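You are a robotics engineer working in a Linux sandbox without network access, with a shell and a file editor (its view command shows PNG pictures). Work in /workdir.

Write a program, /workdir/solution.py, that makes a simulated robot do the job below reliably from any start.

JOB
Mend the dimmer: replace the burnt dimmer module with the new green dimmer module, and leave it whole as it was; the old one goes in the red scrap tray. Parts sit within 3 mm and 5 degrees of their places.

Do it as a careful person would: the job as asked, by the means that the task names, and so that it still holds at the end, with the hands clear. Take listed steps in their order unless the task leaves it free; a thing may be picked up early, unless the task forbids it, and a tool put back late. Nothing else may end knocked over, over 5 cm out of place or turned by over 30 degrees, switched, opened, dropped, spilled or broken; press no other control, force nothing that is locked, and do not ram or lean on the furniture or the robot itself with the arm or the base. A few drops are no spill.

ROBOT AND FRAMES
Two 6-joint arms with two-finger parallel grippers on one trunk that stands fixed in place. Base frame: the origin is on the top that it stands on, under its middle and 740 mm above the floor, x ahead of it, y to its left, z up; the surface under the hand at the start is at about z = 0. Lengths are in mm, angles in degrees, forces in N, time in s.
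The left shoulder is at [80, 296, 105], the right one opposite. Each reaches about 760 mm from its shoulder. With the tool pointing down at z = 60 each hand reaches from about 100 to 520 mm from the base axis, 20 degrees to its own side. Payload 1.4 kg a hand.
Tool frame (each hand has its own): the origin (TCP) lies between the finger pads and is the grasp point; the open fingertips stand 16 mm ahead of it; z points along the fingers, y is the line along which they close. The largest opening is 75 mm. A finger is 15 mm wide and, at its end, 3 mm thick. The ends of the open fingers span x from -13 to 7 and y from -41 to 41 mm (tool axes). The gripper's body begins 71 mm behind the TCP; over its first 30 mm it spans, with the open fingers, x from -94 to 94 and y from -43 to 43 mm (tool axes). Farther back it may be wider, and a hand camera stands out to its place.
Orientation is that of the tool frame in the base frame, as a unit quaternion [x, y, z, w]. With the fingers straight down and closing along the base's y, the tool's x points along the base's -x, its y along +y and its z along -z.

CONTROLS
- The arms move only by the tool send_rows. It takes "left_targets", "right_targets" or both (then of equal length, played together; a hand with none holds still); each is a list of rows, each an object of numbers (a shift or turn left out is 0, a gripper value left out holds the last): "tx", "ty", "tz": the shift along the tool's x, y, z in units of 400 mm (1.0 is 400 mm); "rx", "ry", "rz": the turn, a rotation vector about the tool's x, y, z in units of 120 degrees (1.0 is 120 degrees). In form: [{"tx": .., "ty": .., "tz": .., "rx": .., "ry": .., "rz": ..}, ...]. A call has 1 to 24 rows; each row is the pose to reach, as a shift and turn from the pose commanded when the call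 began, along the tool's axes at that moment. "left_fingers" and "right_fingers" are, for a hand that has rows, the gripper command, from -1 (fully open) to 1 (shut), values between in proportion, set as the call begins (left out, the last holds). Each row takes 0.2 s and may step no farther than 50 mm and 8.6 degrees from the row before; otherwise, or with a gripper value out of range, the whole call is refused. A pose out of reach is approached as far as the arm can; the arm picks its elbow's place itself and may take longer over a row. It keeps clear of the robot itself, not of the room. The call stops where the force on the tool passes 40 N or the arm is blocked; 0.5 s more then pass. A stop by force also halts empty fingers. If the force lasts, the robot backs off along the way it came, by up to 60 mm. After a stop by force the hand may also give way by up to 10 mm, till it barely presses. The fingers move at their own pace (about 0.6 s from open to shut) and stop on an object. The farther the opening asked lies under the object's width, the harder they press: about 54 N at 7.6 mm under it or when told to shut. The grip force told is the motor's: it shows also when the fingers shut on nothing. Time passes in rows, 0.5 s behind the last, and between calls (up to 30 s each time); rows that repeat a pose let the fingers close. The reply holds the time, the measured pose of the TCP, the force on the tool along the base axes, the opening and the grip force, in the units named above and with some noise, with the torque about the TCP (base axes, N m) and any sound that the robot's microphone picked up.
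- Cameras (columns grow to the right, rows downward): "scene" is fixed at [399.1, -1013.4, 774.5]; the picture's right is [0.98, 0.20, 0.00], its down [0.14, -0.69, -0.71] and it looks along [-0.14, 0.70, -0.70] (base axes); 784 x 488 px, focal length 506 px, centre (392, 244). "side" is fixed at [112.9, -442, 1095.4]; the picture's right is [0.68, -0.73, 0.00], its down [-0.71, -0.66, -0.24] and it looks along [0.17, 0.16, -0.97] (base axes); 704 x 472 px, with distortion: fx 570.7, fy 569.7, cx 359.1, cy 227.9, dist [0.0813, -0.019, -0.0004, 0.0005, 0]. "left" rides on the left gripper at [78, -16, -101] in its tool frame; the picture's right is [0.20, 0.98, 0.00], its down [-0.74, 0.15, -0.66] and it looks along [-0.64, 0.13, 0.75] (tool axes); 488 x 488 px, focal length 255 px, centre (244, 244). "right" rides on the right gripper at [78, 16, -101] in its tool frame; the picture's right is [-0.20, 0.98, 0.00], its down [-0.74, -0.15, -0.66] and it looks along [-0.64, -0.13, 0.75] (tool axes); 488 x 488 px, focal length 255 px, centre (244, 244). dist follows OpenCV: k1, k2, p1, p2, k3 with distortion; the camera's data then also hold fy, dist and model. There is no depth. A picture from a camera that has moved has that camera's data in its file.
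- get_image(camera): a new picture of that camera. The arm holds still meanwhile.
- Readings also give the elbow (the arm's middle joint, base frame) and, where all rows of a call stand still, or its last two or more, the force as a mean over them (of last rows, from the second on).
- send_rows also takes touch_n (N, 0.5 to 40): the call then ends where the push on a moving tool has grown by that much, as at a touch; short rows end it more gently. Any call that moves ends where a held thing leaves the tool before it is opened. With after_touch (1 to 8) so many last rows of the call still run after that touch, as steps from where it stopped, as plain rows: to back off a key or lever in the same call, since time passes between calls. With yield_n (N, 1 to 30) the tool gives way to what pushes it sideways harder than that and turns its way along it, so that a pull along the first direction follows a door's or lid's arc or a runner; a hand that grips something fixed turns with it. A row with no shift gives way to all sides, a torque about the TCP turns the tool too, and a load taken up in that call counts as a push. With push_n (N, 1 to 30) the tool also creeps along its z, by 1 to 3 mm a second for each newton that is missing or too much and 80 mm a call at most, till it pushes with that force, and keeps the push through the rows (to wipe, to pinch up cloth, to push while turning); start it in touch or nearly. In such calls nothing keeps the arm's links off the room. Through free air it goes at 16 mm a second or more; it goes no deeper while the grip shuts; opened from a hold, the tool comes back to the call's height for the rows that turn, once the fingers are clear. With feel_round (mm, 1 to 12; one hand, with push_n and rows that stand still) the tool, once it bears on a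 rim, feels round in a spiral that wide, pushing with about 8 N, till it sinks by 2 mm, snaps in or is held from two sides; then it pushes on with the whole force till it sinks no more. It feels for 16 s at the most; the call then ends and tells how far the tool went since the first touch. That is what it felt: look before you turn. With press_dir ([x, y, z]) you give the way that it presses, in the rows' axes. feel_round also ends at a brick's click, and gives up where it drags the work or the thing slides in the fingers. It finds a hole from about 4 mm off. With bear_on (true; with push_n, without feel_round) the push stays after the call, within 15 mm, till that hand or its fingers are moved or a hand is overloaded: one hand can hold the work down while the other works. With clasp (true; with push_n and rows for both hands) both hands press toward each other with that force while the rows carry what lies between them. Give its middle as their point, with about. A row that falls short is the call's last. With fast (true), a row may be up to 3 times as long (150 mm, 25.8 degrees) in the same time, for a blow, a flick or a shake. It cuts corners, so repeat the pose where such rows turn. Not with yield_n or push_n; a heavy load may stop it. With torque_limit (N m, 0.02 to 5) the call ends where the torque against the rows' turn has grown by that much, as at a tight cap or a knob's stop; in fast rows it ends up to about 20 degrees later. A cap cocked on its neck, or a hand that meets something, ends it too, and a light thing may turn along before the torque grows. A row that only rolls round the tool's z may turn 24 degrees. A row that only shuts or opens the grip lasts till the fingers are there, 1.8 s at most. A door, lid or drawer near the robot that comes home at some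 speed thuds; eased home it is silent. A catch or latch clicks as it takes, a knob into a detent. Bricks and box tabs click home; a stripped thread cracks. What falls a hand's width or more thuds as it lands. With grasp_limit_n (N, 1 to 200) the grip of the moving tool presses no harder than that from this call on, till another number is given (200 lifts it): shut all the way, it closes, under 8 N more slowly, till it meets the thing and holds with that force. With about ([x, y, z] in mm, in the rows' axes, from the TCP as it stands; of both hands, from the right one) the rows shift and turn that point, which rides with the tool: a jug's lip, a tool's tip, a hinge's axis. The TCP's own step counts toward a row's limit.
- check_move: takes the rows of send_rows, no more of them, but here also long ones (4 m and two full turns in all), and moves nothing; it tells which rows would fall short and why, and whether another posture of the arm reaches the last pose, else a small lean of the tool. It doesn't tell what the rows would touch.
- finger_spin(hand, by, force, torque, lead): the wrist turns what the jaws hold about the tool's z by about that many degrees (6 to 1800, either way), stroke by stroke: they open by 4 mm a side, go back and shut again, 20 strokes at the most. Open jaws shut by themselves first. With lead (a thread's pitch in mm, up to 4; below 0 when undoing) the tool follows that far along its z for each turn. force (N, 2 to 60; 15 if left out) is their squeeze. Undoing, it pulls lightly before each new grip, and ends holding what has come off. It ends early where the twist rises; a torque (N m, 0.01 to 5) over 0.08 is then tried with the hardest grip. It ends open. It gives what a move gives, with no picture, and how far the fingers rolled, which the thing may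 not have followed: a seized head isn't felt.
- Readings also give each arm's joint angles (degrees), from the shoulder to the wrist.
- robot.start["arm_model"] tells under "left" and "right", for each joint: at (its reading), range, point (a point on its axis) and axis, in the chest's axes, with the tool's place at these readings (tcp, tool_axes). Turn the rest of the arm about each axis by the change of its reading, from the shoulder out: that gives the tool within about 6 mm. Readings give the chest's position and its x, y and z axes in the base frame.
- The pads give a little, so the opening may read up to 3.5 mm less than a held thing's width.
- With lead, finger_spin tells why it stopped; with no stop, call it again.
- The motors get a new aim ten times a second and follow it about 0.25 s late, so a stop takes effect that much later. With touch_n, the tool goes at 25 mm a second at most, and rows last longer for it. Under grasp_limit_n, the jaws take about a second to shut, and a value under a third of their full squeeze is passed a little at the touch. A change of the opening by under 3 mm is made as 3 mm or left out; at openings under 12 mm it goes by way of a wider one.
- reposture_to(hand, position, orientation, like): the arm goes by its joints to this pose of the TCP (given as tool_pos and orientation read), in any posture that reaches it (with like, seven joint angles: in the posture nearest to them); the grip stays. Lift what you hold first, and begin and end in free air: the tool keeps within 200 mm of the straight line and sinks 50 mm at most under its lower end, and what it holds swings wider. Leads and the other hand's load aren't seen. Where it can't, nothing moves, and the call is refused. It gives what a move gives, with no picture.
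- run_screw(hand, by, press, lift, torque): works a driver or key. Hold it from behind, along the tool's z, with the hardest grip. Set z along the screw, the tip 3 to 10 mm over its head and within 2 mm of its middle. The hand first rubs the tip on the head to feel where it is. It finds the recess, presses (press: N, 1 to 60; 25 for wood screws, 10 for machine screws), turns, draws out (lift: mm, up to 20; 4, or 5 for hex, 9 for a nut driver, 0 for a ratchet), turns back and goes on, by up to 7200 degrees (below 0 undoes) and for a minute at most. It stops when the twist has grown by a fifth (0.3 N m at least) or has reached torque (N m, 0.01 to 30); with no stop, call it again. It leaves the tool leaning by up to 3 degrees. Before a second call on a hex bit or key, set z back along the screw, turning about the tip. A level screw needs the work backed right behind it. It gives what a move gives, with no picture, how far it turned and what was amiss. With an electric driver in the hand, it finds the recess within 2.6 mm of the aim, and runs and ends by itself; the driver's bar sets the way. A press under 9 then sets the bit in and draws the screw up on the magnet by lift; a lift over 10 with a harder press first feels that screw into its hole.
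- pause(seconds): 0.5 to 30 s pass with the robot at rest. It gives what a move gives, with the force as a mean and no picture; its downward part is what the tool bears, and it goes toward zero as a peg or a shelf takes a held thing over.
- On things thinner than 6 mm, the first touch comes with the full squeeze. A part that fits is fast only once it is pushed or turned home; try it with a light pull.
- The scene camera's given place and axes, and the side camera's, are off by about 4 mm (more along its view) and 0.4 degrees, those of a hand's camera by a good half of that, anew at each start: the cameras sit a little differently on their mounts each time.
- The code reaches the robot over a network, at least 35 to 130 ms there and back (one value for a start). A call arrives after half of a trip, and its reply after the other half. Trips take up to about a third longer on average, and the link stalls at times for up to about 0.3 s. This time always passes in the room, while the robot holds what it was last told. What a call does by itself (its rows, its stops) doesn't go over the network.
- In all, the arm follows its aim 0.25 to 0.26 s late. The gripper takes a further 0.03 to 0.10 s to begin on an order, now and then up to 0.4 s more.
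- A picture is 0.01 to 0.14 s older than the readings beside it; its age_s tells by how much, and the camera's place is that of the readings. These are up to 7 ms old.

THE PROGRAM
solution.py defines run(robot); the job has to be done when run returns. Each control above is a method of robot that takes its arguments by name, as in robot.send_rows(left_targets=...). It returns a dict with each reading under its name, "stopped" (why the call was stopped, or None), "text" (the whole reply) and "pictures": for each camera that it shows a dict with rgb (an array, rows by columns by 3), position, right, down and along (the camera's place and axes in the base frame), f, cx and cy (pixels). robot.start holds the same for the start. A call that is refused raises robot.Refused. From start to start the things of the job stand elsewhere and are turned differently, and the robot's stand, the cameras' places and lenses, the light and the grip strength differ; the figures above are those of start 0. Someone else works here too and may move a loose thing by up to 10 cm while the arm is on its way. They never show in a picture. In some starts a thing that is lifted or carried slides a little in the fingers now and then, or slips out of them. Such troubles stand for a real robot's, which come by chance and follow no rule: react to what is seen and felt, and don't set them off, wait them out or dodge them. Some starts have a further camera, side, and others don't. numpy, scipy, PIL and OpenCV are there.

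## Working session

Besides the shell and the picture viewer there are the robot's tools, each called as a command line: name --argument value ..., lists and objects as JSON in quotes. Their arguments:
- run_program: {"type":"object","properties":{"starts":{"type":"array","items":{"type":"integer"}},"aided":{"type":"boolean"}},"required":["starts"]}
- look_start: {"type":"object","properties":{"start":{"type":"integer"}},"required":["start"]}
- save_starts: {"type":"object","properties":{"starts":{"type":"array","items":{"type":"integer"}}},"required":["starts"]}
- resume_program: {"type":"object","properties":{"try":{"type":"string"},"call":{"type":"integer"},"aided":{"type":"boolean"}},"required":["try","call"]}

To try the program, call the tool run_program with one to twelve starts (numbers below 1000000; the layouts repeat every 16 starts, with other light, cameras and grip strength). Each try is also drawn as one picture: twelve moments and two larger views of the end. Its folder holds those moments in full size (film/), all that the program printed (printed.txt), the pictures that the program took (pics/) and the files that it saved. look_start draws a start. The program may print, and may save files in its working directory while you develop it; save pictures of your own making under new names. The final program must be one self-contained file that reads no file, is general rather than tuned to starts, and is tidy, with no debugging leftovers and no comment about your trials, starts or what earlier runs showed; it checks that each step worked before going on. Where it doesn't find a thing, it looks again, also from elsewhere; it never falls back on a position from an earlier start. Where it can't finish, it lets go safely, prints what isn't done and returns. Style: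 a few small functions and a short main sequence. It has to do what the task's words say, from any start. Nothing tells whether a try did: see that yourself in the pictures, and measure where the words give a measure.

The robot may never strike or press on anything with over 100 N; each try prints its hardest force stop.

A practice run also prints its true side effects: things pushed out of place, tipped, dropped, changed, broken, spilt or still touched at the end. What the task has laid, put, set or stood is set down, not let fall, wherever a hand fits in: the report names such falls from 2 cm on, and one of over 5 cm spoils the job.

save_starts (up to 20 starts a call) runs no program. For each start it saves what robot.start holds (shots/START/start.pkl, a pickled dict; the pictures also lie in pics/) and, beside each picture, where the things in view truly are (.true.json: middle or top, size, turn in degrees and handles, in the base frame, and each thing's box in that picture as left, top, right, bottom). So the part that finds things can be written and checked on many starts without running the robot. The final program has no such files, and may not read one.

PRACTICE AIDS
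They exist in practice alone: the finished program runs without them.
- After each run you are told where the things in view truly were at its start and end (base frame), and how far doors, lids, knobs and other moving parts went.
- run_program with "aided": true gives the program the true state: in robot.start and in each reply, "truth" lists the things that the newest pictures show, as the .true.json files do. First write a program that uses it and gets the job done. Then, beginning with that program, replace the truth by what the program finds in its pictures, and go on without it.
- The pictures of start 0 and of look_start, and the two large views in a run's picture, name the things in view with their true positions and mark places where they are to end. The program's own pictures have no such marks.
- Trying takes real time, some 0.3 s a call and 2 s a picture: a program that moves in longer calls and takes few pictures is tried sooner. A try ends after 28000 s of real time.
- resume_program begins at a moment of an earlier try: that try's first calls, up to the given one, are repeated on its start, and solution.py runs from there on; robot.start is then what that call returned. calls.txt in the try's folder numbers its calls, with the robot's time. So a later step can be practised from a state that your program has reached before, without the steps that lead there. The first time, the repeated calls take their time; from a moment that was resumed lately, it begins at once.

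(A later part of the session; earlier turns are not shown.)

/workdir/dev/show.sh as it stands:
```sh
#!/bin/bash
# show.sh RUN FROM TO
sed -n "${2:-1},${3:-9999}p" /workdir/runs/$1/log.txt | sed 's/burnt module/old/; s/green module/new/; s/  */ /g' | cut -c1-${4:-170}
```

run_program --starts '[416,417,418,419,420,421,422,423,424,425,426,427]' --aided true

```text
start 416: the program ran to its end; ended at 531 s after 267 calls; force stops 0; side effects: none; picture: runs/062_start416/film.png
truly, at the start (base frame, mm): dimmer base middle [454.0, -552.0, 6.0], turned -72.0 degrees; green dimmer module middle [275.0, -348.0, 20.0], turned -43.0 degrees; dimmer cover middle [454.0, -552.0, 21.0], turned -72.0 degrees; dimmer knob middle [454.0, -552.0, 43.0], turned -72.0 degrees; red scrap tray top [175.0, -8.0, 4.0], turned -15.0 degrees; masking tape middle [359.0, 274.0, 13.0], turned 39.0 degrees; bench bin middle [246.0, 416.0, 30.0], turned -47.0 degrees; scrap tray middle [175.0, -8.0, 15.0], turned -15.0 degrees; leaflet middle [530.0, -25.0, 133.0], turned -60.0 degrees; bench bin middle [69.0, 593.0, 30.0], turned -43.0 degrees
truly, at the end (base frame, mm): dimmer base middle [456.0, -555.0, 6.0], turned -74.0 degrees; green dimmer module middle [456.0, -555.0, 24.0], turned 106.0 degrees; dimmer cover middle [456.0, -555.0, 21.0], turned -74.0 degrees; dimmer knob middle [456.0, -555.0, 43.0], turned -83.0 degrees; burnt dimmer module middle [176.0, -8.0, 24.0], turned 165.0 degrees; red scrap tray top [175.0, -8.0, 4.0], turned -15.0 degrees; bench bin middle [246.0, 416.0, 30.0], turned -47.0 degrees; bench bin middle [69.0, 593.0, 30.0], turned -43.0 degrees; masking tape middle [359.0, 274.0, 13.0], turned 39.0 degrees
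L213 fit the knob | trouble: the knob has moved
calls 267 clock 531.4

start 417: the program ran to its end; ended at 411 s after 216 calls; force stops 0; side effects: none; picture: runs/062_start417/film.png
truly, at the start (base frame, mm): dimmer base middle [224.0, 183.0, 6.0], turned -127.0 degrees; green dimmer module middle [222.0, -40.0, 20.0], turned -120.0 degrees; dimmer cover middle [224.0, 183.0, 21.0], turned -127.0 degrees; dimmer knob middle [224.0, 183.0, 43.0], turned -127.0 degrees; red scrap tray top [123.0, 561.0, 4.0], turned -80.0 degrees; leaflet middle [496.0, 109.0, 133.0], turned -98.0 degrees; bench bin middle [668.0, -280.0, 30.0], turned -88.0 degrees; masking tape middle [648.0, 540.0, 13.0], turned -6.0 degrees; scrap tray middle [123.0, 561.0, 15.0], turned -80.0 degrees
truly, at the end (base frame, mm): dimmer base middle [223.0, 190.0, 6.0], turned -126.0 degrees; green dimmer module middle [222.0, 190.0, 24.0], turned -126.0 degrees; dimmer cover middle [223.0, 190.0, 21.0], turned -126.0 degrees; dimmer knob middle [223.0, 190.0, 43.0], turned -127.0 degrees; red scrap tray top [123.0, 561.0, 4.0], turned -80.0 degrees; scrap tray middle [123.0, 561.0, 15.0], turned -80.0 degrees
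calls 216 clock 411.4

start 418: the program ran to its end; ended at 404 s after 220 calls; force stops 0; side effects: none; picture: runs/062_start418/film.png
truly, at the start (base frame, mm): dimmer base middle [284.0, 252.0, 6.0], turned -55.0 degrees; green dimmer module middle [100.0, 54.0, 20.0], turned 103.0 degrees; dimmer cover middle [284.0, 252.0, 21.0], turned -55.0 degrees; dimmer knob middle [284.0, 252.0, 43.0], turned -55.0 degrees; red scrap tray top [503.0, 394.0, 4.0], turned -135.0 degrees; scrap tray middle [503.0, 394.0, 15.0], turned -135.0 degrees; leaflet middle [551.0, -27.0, 133.0], turned -150.0 degrees; bench bin middle [274.0, -458.0, 30.0], turned -133.0 degrees
truly, at the end (base frame, mm): dimmer base middle [283.0, 247.0, 6.0], turned -54.0 degrees; green dimmer module middle [283.0, 247.0, 24.0], turned 126.0 degrees; dimmer cover middle [283.0, 247.0, 21.0], turned -54.0 degrees; dimmer knob middle [283.0, 247.0, 43.0], turned -55.0 degrees; burnt dimmer module middle [496.0, 386.0, 24.0], turned -103.0 degrees; red scrap tray top [503.0, 394.0, 4.0], turned -135.0 degrees; bench bin middle [274.0, -458.0, 30.0], turned -133.0 degrees; scrap tray middle [503.0, 394.0, 15.0], turned -135.0 degrees; leaflet middle [551.0, -27.0, 133.0], turned -150.0 degrees
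calls 220 clock 403.9

start 419: the program ran to its end; ended at 446 s after 236 calls; force stops 0; side effects: none; picture: runs/062_start419/film.png
truly, at the start (base frame, mm): dimmer base middle [238.0, -284.0, 6.0], turned -100.0 degrees; green dimmer module middle [374.0, -162.0, 20.0], turned -115.0 degrees; dimmer cover middle [238.0, -284.0, 21.0], turned -100.0 degrees; dimmer knob middle [238.0, -284.0, 43.0], turned -100.0 degrees; red scrap tray top [153.0, 42.0, 4.0], turned -13.0 degrees; masking tape middle [359.0, 345.0, 13.0], turned 39.0 degrees; leaflet middle [570.0, -40.0, 133.0], turned -41.0 degrees; bench bin middle [246.0, 486.0, 30.0], turned -47.0 degrees; scrap tray middle [153.0, 42.0, 15.0], turned -13.0 degrees
truly, at the end (base frame, mm): dimmer base middle [244.0, -279.0, 6.0], turned -101.0 degrees; green dimmer module middle [244.0, -279.0, 24.0], turned -101.0 degrees; dimmer cover middle [244.0, -279.0, 21.0], turned -101.0 degrees; dimmer knob middle [244.0, -279.0, 43.0], turned -100.0 degrees; burnt dimmer module middle [152.0, 44.0, 24.0], turned 167.0 degrees; red scrap tray top [153.0, 42.0, 4.0], turned -13.0 degrees; masking tape middle [359.0, 345.0, 13.0], turned 39.0 degrees; bench bin middle [246.0, 486.0, 30.0], turned -47.0 degrees; scrap tray middle [153.0, 42.0, 15.0], turned -13.0 degrees; leaflet middle [570.0, -40.0, 133.0], turned -41.0 degrees
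L91 put the burnt module in the tray | trouble: the right arm was stopped: stopped in row 5 (right hand): the held thing left the tool; the commanded pose is now the mea
calls 236 clock 445.6

start 420: the program ran to its end; ended at 466 s after 231 calls; force stops 0; side effects: none; picture: runs/062_start420/film.png
truly, at the start (base frame, mm): dimmer base middle [275.0, 187.0, 6.0], turned -143.0 degrees; green dimmer module middle [247.0, 48.0, 20.0], turned -112.0 degrees; dimmer cover middle [275.0, 187.0, 21.0], turned -143.0 degrees; dimmer knob middle [275.0, 187.0, 43.0], turned -143.0 degrees; red scrap tray top [697.0, 162.0, 4.0], turned -178.0 degrees; leaflet middle [539.0, -136.0, 133.0], turned -173.0 degrees; scrap tray middle [697.0, 162.0, 15.0], turned -178.0 degrees; masking tape middle [740.0, -348.0, 13.0], turned -96.0 degrees
truly, at the end (base frame, mm): dimmer base middle [268.0, 188.0, 6.0], turned -142.0 degrees; green dimmer module middle [267.0, 188.0, 24.0], turned -142.0 degrees; dimmer cover middle [268.0, 188.0, 21.0], turned -142.0 degrees; dimmer knob middle [268.0, 188.0, 43.0], turned -142.0 degrees; burnt dimmer module middle [689.0, 159.0, 24.0], turned -28.0 degrees; red scrap tray top [697.0, 162.0, 4.0], turned -178.0 degrees; leaflet middle [539.0, -136.0, 133.0], turned -173.0 degrees
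calls 231 clock 465.6

start 421: the program ran to its end; ended at 446 s after 220 calls; force stops 0; side effects: none; picture: runs/062_start421/film.png
truly, at the start (base frame, mm): dimmer base middle [264.0, -342.0, 6.0], turned -26.0 degrees; green dimmer module middle [351.0, -526.0, 20.0], turned -93.0 degrees; dimmer cover middle [264.0, -342.0, 21.0], turned -26.0 degrees; dimmer knob middle [264.0, -342.0, 43.0], turned -26.0 degrees; red scrap tray top [182.0, -141.0, 4.0], turned -46.0 degrees; leaflet middle [578.0, -161.0, 133.0], turned -82.0 degrees; scrap tray middle [182.0, -141.0, 15.0], turned -46.0 degrees; masking tape middle [698.0, 190.0, 13.0], turned -6.0 degrees; bench bin middle [718.0, 370.0, 30.0], turned -92.0 degrees
truly, at the end (base frame, mm): dimmer base middle [263.0, -344.0, 6.0], turned -27.0 degrees; green dimmer module middle [263.0, -344.0, 24.0], turned -27.0 degrees; dimmer cover middle [263.0, -344.0, 21.0], turned -27.0 degrees; dimmer knob middle [263.0, -344.0, 43.0], turned -27.0 degrees; burnt dimmer module middle [182.0, -142.0, 24.0], turned 134.0 degrees; red scrap tray top [182.0, -141.0, 4.0], turned -46.0 degrees
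calls 220 clock 446.2

start 422: the program ran to its end; ended at 416 s after 218 calls; force stops 0; side effects: none; picture: runs/062_start422/film.png
truly, at the start (base frame, mm): dimmer base middle [229.0, -214.0, 6.0], turned -121.0 degrees; green dimmer module middle [314.0, -373.0, 20.0], turned -150.0 degrees; dimmer cover middle [229.0, -214.0, 21.0], turned -121.0 degrees; dimmer knob middle [229.0, -214.0, 43.0], turned -121.0 degrees; red scrap tray top [344.0, 290.0, 4.0], turned -102.0 degrees; scrap tray middle [344.0, 290.0, 15.0], turned -102.0 degrees; masking tape middle [698.0, 290.0, 13.0], turned -6.0 degrees; leaflet middle [600.0, -13.0, 133.0], turned -102.0 degrees; bench bin middle [718.0, 470.0, 30.0], turned -92.0 degrees; bench bin middle [718.0, -530.0, 30.0], turned -88.0 degrees
truly, at the end (base frame, mm): dimmer base middle [227.0, -215.0, 6.0], turned -122.0 degrees; green dimmer module middle [227.0, -214.0, 24.0], turned -122.0 degrees; dimmer cover middle [227.0, -215.0, 21.0], turned -122.0 degrees; dimmer knob middle [227.0, -215.0, 43.0], turned -123.0 degrees; burnt dimmer module middle [344.0, 292.0, 24.0], turned 80.0 degrees; red scrap tray top [344.0, 290.0, 4.0], turned -102.0 degrees; scrap tray middle [344.0, 290.0, 15.0], turned -102.0 degrees
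calls 218 clock 415.6

start 423: the program ran to its end; ended at 422 s after 205 calls; force stops 0; side effects: none; picture: runs/062_start423/film.png
truly, at the start (base frame, mm): dimmer base middle [248.0, -112.0, 6.0], turned -104.0 degrees; green dimmer module middle [326.0, -431.0, 20.0], turned -6.0 degrees; dimmer cover middle [248.0, -112.0, 21.0], turned -104.0 degrees; dimmer knob middle [248.0, -112.0, 43.0], turned -104.0 degrees; red scrap tray top [267.0, 354.0, 4.0], turned -58.0 degrees; scrap tray middle [267.0, 354.0, 15.0], turned -58.0 degrees; leaflet middle [551.0, -57.0, 133.0], turned -108.0 degrees; masking tape middle [648.0, 340.0, 13.0], turned -6.0 degrees; bench bin middle [668.0, 520.0, 30.0], turned -92.0 degrees; bench bin middle [668.0, -480.0, 30.0], turned -88.0 degrees
truly, at the end (base frame, mm): dimmer base middle [246.0, -108.0, 6.0], turned -103.0 degrees; green dimmer module middle [246.0, -108.0, 24.0], turned 77.0 degrees; dimmer cover middle [246.0, -108.0, 21.0], turned -103.0 degrees; dimmer knob middle [246.0, -108.0, 43.0], turned -103.0 degrees; burnt dimmer module middle [270.0, 348.0, 24.0], turned -87.0 degrees; red scrap tray top [267.0, 354.0, 4.0], turned -58.0 degrees; scrap tray middle [267.0, 354.0, 15.0], turned -58.0 degrees
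calls 205 clock 422.2

start 424: the program ran to its end; ended at 413 s after 220 calls; force stops 0; side effects: none; picture: runs/062_start424/film.png
truly, at the start (base frame, mm): dimmer base middle [337.0, -217.0, 6.0], turned -112.0 degrees; green dimmer module middle [398.0, -437.0, 20.0], turned 120.0 degrees; dimmer cover middle [337.0, -217.0, 21.0], turned -112.0 degrees; dimmer knob middle [337.0, -217.0, 43.0], turned -112.0 degrees; red scrap tray top [183.0, 23.0, 4.0], turned -32.0 degrees; masking tape middle [359.0, 274.0, 13.0], turned 39.0 degrees; bench bin middle [246.0, 416.0, 30.0], turned -47.0 degrees; leaflet middle [567.0, -46.0, 133.0], turned -48.0 degrees; scrap tray middle [183.0, 23.0, 15.0], turned -32.0 degrees
truly, at the end (base frame, mm): dimmer base middle [335.0, -218.0, 6.0], turned -114.0 degrees; green dimmer module middle [335.0, -218.0, 24.0], turned -114.0 degrees; dimmer cover middle [335.0, -218.0, 21.0], turned -114.0 degrees; dimmer knob middle [335.0, -218.0, 43.0], turned -113.0 degrees; burnt dimmer module middle [180.0, 23.0, 24.0], turned 149.0 degrees; red scrap tray top [183.0, 23.0, 4.0], turned -32.0 degrees; masking tape middle [359.0, 274.0, 13.0], turned 39.0 degrees; bench bin middle [246.0, 416.0, 30.0], turned -47.0 degrees; scrap tray middle [183.0, 23.0, 15.0], turned -32.0 degrees; leaflet middle [567.0, -46.0, 133.0], turned -48.0 degrees
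calls 220 clock 412.8

start 425: the program ran to its end; ended at 452 s after 232 calls; force stops 1, the hardest at 40 N; side effects: none; picture: runs/062_start425/film.png
truly, at the start (base frame, mm): dimmer base middle [207.0, -42.0, 6.0], turned -50.0 degrees; green dimmer module middle [289.0, -404.0, 20.0], turned -138.0 degrees; dimmer cover middle [207.0, -42.0, 21.0], turned -50.0 degrees; dimmer knob middle [207.0, -42.0, 43.0], turned -50.0 degrees; red scrap tray top [211.0, 200.0, 4.0], turned -125.0 degrees; scrap tray middle [211.0, 200.0, 15.0], turned -125.0 degrees; leaflet middle [495.0, -50.0, 133.0], turned -90.0 degrees; masking tape middle [648.0, 290.0, 13.0], turned -6.0 degrees; bench bin middle [668.0, 470.0, 30.0], turned -92.0 degrees; bench bin middle [668.0, -530.0, 30.0], turned -88.0 degrees
truly, at the end (base frame, mm): dimmer base middle [199.0, -34.0, 6.0], turned -50.0 degrees; green dimmer module middle [199.0, -34.0, 24.0], turned -50.0 degrees; dimmer cover middle [199.0, -34.0, 21.0], turned -50.0 degrees; dimmer knob middle [199.0, -34.0, 43.0], turned -49.0 degrees; burnt dimmer module middle [211.0, 204.0, 24.0], turned 55.0 degrees; red scrap tray top [211.0, 200.0, 4.0], turned -125.0 degrees; scrap tray middle [211.0, 200.0, 15.0], turned -125.0 degrees
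L94 put the burnt module in the tray | trouble: the left arm was stopped: stopped in row 7 (left hand): the held thing left the tool; the commanded pose is now the measu
calls 232 clock 451.7

start 426: the program ran to its end; ended at 958 s after 533 calls; force stops 0; side effects: none; picture: runs/062_start426/film.png
truly, at the start (base frame, mm): dimmer base middle [400.0, -76.0, 6.0], turned -96.0 degrees; green dimmer module middle [235.0, -141.0, 20.0], turned -156.0 degrees; dimmer cover middle [400.0, -76.0, 21.0], turned -96.0 degrees; dimmer knob middle [400.0, -76.0, 43.0], turned -96.0 degrees; red scrap tray top [265.0, 319.0, 4.0], turned -66.0 degrees; scrap tray middle [265.0, 319.0, 15.0], turned -66.0 degrees; leaflet middle [579.0, -84.0, 133.0], turned -91.0 degrees; masking tape middle [698.0, 290.0, 13.0], turned -6.0 degrees; bench bin middle [718.0, 470.0, 30.0], turned -92.0 degrees; bench bin middle [718.0, -530.0, 30.0], turned -88.0 degrees
truly, at the end (base frame, mm): dimmer base middle [393.0, -78.0, 6.0], turned -96.0 degrees; green dimmer module middle [393.0, -78.0, 24.0], turned -96.0 degrees; dimmer cover middle [393.0, -78.0, 21.0], turned -96.0 degrees; dimmer knob middle [393.0, -78.0, 43.0], turned -95.0 degrees; burnt dimmer module middle [264.0, 322.0, 24.0], turned -65.0 degrees; red scrap tray top [265.0, 319.0, 4.0], turned -66.0 degrees; scrap tray middle [265.0, 319.0, 15.0], turned -66.0 degrees
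L153 fit the new module | trouble: no arm can bring the new module to its place
L204 fit the new module | trouble: no arm can bring the new module to its place
L255 fit the new module | trouble: no arm can bring the new module to its place
L304 fit the new module | trouble: no arm can bring the new module to its place
L352 fit the new module | trouble: no arm can bring the new module to its place
calls 533 clock 958.4

start 427: the program ran to its end; ended at 527 s after 259 calls; force stops 0; side effects: none; picture: runs/062_start427/film.png
truly, at the start (base frame, mm): dimmer base middle [372.0, -249.0, 6.0], turned -109.0 degrees; green dimmer module middle [484.0, -344.0, 20.0], turned 158.0 degrees; dimmer cover middle [372.0, -249.0, 21.0], turned -109.0 degrees; dimmer knob middle [372.0, -249.0, 43.0], turned -109.0 degrees; red scrap tray top [278.0, -85.0, 4.0], turned 33.0 degrees; masking tape middle [288.0, 416.0, 13.0], turned 39.0 degrees; scrap tray middle [278.0, -85.0, 15.0], turned 33.0 degrees; bench bin middle [175.0, 557.0, 30.0], turned -47.0 degrees; leaflet middle [506.0, 69.0, 133.0], turned -43.0 degrees
truly, at the end (base frame, mm): dimmer base middle [386.0, -244.0, 6.0], turned -110.0 degrees; green dimmer module middle [386.0, -243.0, 24.0], turned -111.0 degrees; dimmer cover middle [386.0, -244.0, 21.0], turned -110.0 degrees; dimmer knob middle [386.0, -244.0, 43.0], turned -112.0 degrees; burnt dimmer module middle [276.0, -86.0, 24.0], turned -147.0 degrees; red scrap tray top [278.0, -85.0, 4.0], turned 33.0 degrees; masking tape middle [288.0, 416.0, 13.0], turned 39.0 degrees; bench bin middle [175.0, 557.0, 30.0], turned -47.0 degrees; leaflet middle [506.0, 69.0, 133.0], turned -43.0 degrees
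L27 take the knob off | trouble: something lies under the dimmer
calls 259 clock 526.8
```

```bash
cd /workdir; dev/show.sh 062_start426 1 410 190 | grep "^choose\|^park\|^take\|^trouble\|^station\|STEP\|learn" | sed 's/left/L/g; s/right/R/g' | head -75; echo; dev/show.sh 062_start427 14 48 170 | sed "s/true: \(base [^|]*\).*/true: \1/"
```

```text
STEP find the things call 2 t 1.6
STEP take the knob off call 6 t 10.2
choose dimmer [(31, 'L'), (48, 'L'), (35, 'L'), (52, 'R'), (53, 'R'), (48, 'R'), (35, 'R')] 
 learn R 1.85 [-12.47 3.97 -2.72 2.71 1.15 2.75] [ 0.54 -0.42 0. -2.07 -0.39 0.47] 
station R 3000 21.64 20.09 [330. 60. 120.] False [ 0.6 -0.22 -0.77] 
station L 3000 21.64 19.81 [240. 0. 60.] False [-0.6 -0.22 -0.77] 
choose dimmer [(11, 'L'), (48, 'L'), (35, 'L'), (-3, 'R'), (53, 'R'), (48, 'R'), (35, 'R')] 
 learn R 0.33 [-1.3 -0.65 0.78 0.81 -0.19 -0.28] [ 0.73 -0.41 0. -2.26 -0.62 0.36] 
take dimmer R 58.3 [-2.42 -0.07 -2.01 -0.05 -0.51 0.35] 
 learn R 0.28 [-0.59 3.2 2.74 0.07 -0.43 -0.37] [ 0.8 -0.29 0. -2.46 -0.83 0.39] 
choose knob [(60, 'L'), (60, 'L'), (-39, 'L'), (40, 'L'), (25, 'L'), (-15, 'L')] 
 learn L 1.36 [10.39 5.26 1.5 1.32 -0.18 -3.79] [ 0.03 0.12 0. -1.13 0.67 -1.26] 
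take knob L 31.0 [-1.86 0.45 2.22 0.11 -0.28 0.05] 
park knob 60.27 26.54 [180. 60. 0. 0. 0. 30.] 
STEP take the cover off call 64 t 126.3
choose cover [(-35, 'L'), (43, 'L'), (28, 'L'), (-12, 'L')] 
 learn L 0.41 [-1.83 -2.27 0.73 -0.31 1. 0.23] [-0.06 0.23 0. -0.74 0.71 -1.43] 
take cover L 58.0 [ 0.37 -1.29 0.74 0.62 -0.01 -0.06] 
park cover 58.45 30.0 [420. 240. 0. 0. 0. 150.] 
STEP put the old in the tray call 83 t 159.2
choose old [(63, 'L'), (56, 'L'), (51, 'L'), (38, 'L'), (-71, 'R'), (13, 'R'), (14, 'R'), (9, 'R'), (35, 'R')] 
 learn L 0.11 [ 1.57 1.49 -0.06 -0.15 -0.38 -0.46] [ 0.03 0.21 0. -0.89 0.62 -1.44] 
take old L 37.1 [-0.58 -0.88 2.37 0.5 -0.01 -0.28] 
 learn L 0.29 [-3.1 -0.53 0.32 -0.07 -0.54 0.25] [ 0.14 0.19 0. -0.87 0.51 -1.35] 
 learn L 0.23 [-1.16 -0.41 0.15 -0.24 -0.58 -0.24] [ 0.24 0.18 0. -0.86 0.34 -1.32] 
STEP fit the new module call 112 t 212.0
choose new module [(-15, 'L'), (-33, 'L'), (-43, 'L'), (-79, 'L'), (58, 'R'), (40, 'R'), (-38, 'R'), (-123, 'R')] 
 learn R 4.16 [12.27 -7.76 0.15 0.23 1.51 2.27] [ 1.07 -0.46 0. -2.59 -0.94 0.96] 
take new module R 37.1 [ 0.24 -1.43 1.62 0.32 0.16 0.63] 
park new module 67.97 30.0 [ 240. -120. 0. 0. 0. 60.] 
choose new module [(40, 'L'), (25, 'L'), (-40, 'L'), (61, 'R'), (43, 'R'), (28, 'R'), (-12, 'R')] 
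 learn R 0.7 [-0.57 1.03 1.07 0.25 1.21 0.07] [ 1.07 -0.53 0. -2.97 -0.97 1.08] 
take new module R 37.1 [ 0.33 -0.75 0.17 0.22 0.11 0.11] 
park new module 69.92 30.0 [ 240. -120. 0. 0. 0. 60.] 
choose new module [(40, 'L'), (25, 'L'), (-40, 'L'), (60, 'R'), (43, 'R'), (28, 'R'), (-12, 'R')] 
 learn R 0.5 [-0.8 0.66 1.06 0.5 0.9 -0.45] [ 1.1 -0.58 0. -3.27 -1.05 1.1 ] 
take new module R 37.1 [ 0.19 -0.34 1.72 -0.17 0.23 0.38] 
park new module 69.87 30.0 [ 240. -120. 0. 0. 0. 60.] 
trouble: no arm can bring the new module to its place
choose new module [(40, 'L'), (25, 'L'), (-40, 'L'), (59, 'R'), (43, 'R'), (28, 'R'), (-12, 'R')] 
 learn R 0.14 [-0.3 -0.21 1.45 0.15 0.42 -0.21] [ 1.12 -0.57 0. -3.43 -1.06 1.1 ] 
take new module R 37.1 [-0.38 1.33 1.25 -0.26 -0.1 -0.65] 
park new module 69.77 30.0 [ 240. -120. 0. 0. 0. 60.] 
choose new module [(40, 'L'), (25, 'L'), (-43, 'L'), (58, 'R'), (43, 'R'), (28, 'R'), (-12, 'R')] 
 learn R 0.22 [-1.49 0.37 1.31 0.02 0.63 -0.32] [ 1.12 -0.57 0. -3.67 -1.03 1.07] 
take new module R 37.1 [-0.56 -1.36 0.49 0.26 0.15 0.55] 
park new module 69.86 30.0 [ 240. -120. 0. 0. 0. 60.] 
choose new module [(40, 'L'), (25, 'L'), (-53, 'L'), (57, 'R'), (43, 'R'), (28, 'R'), (-12, 'R')] 
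 learn R 0.11 [-1.19 1.35 1. 0.35 0.13 -0.06] [ 1.12 -0.55 0. -3.79 -1.12 1.07] 
take new module R 37.1 [-0.25 -0.01 -0.31 0.36 -0.12 0.33] 
park new module 69.79 30.0 [ 240. -120. 0. 0. 0. 60.] 
trouble: no arm can bring the new module to its place
choose new module [(45, 'L'), (33, 'L'), (-38, 'L'), (68, 'R'), (54, 'R'), (34, 'R'), (-6, 'R')] 
 learn R 0.03 [-0.72 -0.07 0.83 0.03 0.13 -0.42] [ 1.14 -0.52 0. -3.87 -1.12 1.03] 
take new module R 37.1 [ 1.04 -1.22 -0.08 0.44 0.21 -0.63] 
park new module 69.78 30.0 [ 240. -120. 0. 0. 0. 60.] 
choose new module [(47, 'L'), (26, 'L'), (-32, 'L'), (58, 'R'), (51, 'R'), (32, 'R'), (-5, 'R')] 
 learn R 0.02 [ 0.53 0.57 0.56 0.09 -0.05 -0.19] [ 1.13 -0.5 0. -3.87 -1.15 1.01] 
take new module R 37.1 [ 0.96 -0.28 0.36 0.05 0.09 0.15] 
park new module 69.85 30.0 [ 240. -120. 0. 0. 0. 60.] 
choose new module [(52, 'L'), (32, 'L'), (-39, 'L'), (63, 'R'), (47, 'R'), (40, 'R'), (-2, 'R')] 
 learn R 0.07 [-0.83 0.18 0.38 0.28 -0.11 -0.4 ] [ 1.17 -0.48 0. -3.9 -1.23 0.98] 
take new module R 37.1 [-0.71 1.87 0.72 -0.21 0.04 -0.77] 
park new module 69.72 30.0 [ 240. -120. 0. 0. 0. 60.] 
trouble: no arm can bring the new module to its place
choose new module [(51, 'L'), (32, 'L'), (-25, 'L'), (74, 'R'), (68, 'R'), (37, 'R'), (-11, 'R')] 
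 learn R 0.03 [-0.68 0.4 0.62 0.18 0.13 0.02] [ 1.17 -0.47 0. -3.98 -1.27 0.99] 
take new module R 37.1 [-1.34 3.04 1.4 -0.25 -0.2 -0.31] 
park new module 69.71 30.0 [ 240. -120. 0. 0. 0. 60.] 
choose new module [(48, 'L'), (34, 'L'), (-19, 'L'), (76, 'R'), (60, 'R'), (41, 'R'), (-12, 'R')] 
 learn R 0.02 [ 0.63 0.72 0.53 -0.06 -0.04 0.24] [ 1.14 -0.44 0. -3.97 -1.27 1. ] 
take new module R 37.1 [-0.5 1.9 0.63 -0.21 0.18 -0. ] 
park new module 69.88 30.0 [ 240. -120. 0. 0. 0. 60.] 
choose new module [(47, 'L'), (50, 'L'), (-18, 'L'), (85, 'R'), (50, 'R'), (31, 'R'), (-4, 'R')] 
 learn R 0.07 [-0.63 1.14 0.22 0.31 0.17 0.18] [ 1.13 -0.45 0. -4.06 -1.35 1.02] 

station right 3000 14.94 10.94 [210. 120. -60.] False [-0.6 0.22 -0.77] 
station left 2884 14.94 11.86 [150. -30. -90.] False [ 0.6 -0.22 -0.77] 
choose dimmer [(0, 'right'), (59, 'right'), (53, 'right'), (48, 'right'), (35, 'right')] 
 travel right spread 20 least 14.84 ends 14.84 high 0.0 
 spot dimmer 0.99 [ 368.81 -247.68 -1.11 2.38 -1.23 -110.46] [p1]
 true: base [ 372 -249 6] y-109 t0 
 learn right 2.09 [-0.74 1.64 -1.11 2.02 1.06 -0.21] [-0.36 1.08 0. 2.53 -0.09 -1.03] 
 offset 0.97 [ 0.7 0.12 51.75 179.68 0.09 -0.36] [-1.3 -0.1 0.4] [p2]
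 true: base [ 372 -249 6] y-109 t0 
 miss [-0.71 0.12 -1.25 0.32 0.23 0.06] 
take dimmer right 58.2 [-0.61 0.9 1.62 -0.26 -0.25 -0.07] 
 held dimmer 0.95 [ 2.34 -0.12 26.93] [ 1.61 0.13 0.43 -0.54 0.33 0.01] 
 travel right spread 20 least 18.52 ends 18.52 high 57.96 
trouble: something lies under the dimmer
 at call 24
 true: base [168 -41 30] y-89 t7 
station right 3000 15.35 11.51 [180. 90. -60.] False [-0.6 0.22 -0.77] 
station left 993 0.77 0.31 [ 390. -210. -30.] False [ 0.6 0.22 -0.77] 
 travel right spread 20 least -25.0 ends -25.0 high 0.0 
 lower [ 1.69 -1.86 8.14] [1.2 1.3 5.2] 
 travel right spread 20 least -16.73 ends -16.73 high 0.0 
 travel right spread 20 least 5.32 ends 5.32 high 0.0 
 spot dimmer 0.94 [186.56 85.69 5.97 1.54 0.81 -59.62] [p3]
 true: base [199 77 6] y-59 t0 
 learn right 1.83 [5.1 4.34 5.97 0.89 1.41 0.33] [ 0.12 1.41 0. 2.82 -0.52 -0.87] 
 offset 0.94 [ 69.19 -3.85 40.7 109.19 -109.7 -50.82] [1.9 0.2 0.7] [p4]
 true: base [199 77 6] y-59 t0 
 miss [-0.73 0.15 -1.71 0.17 -0.34 -0.41] 
 spot dimmer 0.87 [173.01 75.83 -8.54 -1.57 0.94 -58.89] [p5]
 true: base [199 77 6] y-59 t0 
hold [-0.39 1.37 1.05 -0.45 0.39 0.63] [ 0.8 -0.6 28.9] 
choose knob [(57, 'left'), (48, 'left'), (28, 'left'), (38, 'left'), (-100, 'left'), (-5, 'left')] 
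 travel left spread 20 least 21.63 ends 21.63 high 0.0 
 spot dimmer 0.94 [198.05 76.48 2.79 -0.92 0.6 -56.87] [p6]
 true: base [199 77 6] y-59 t0 
```

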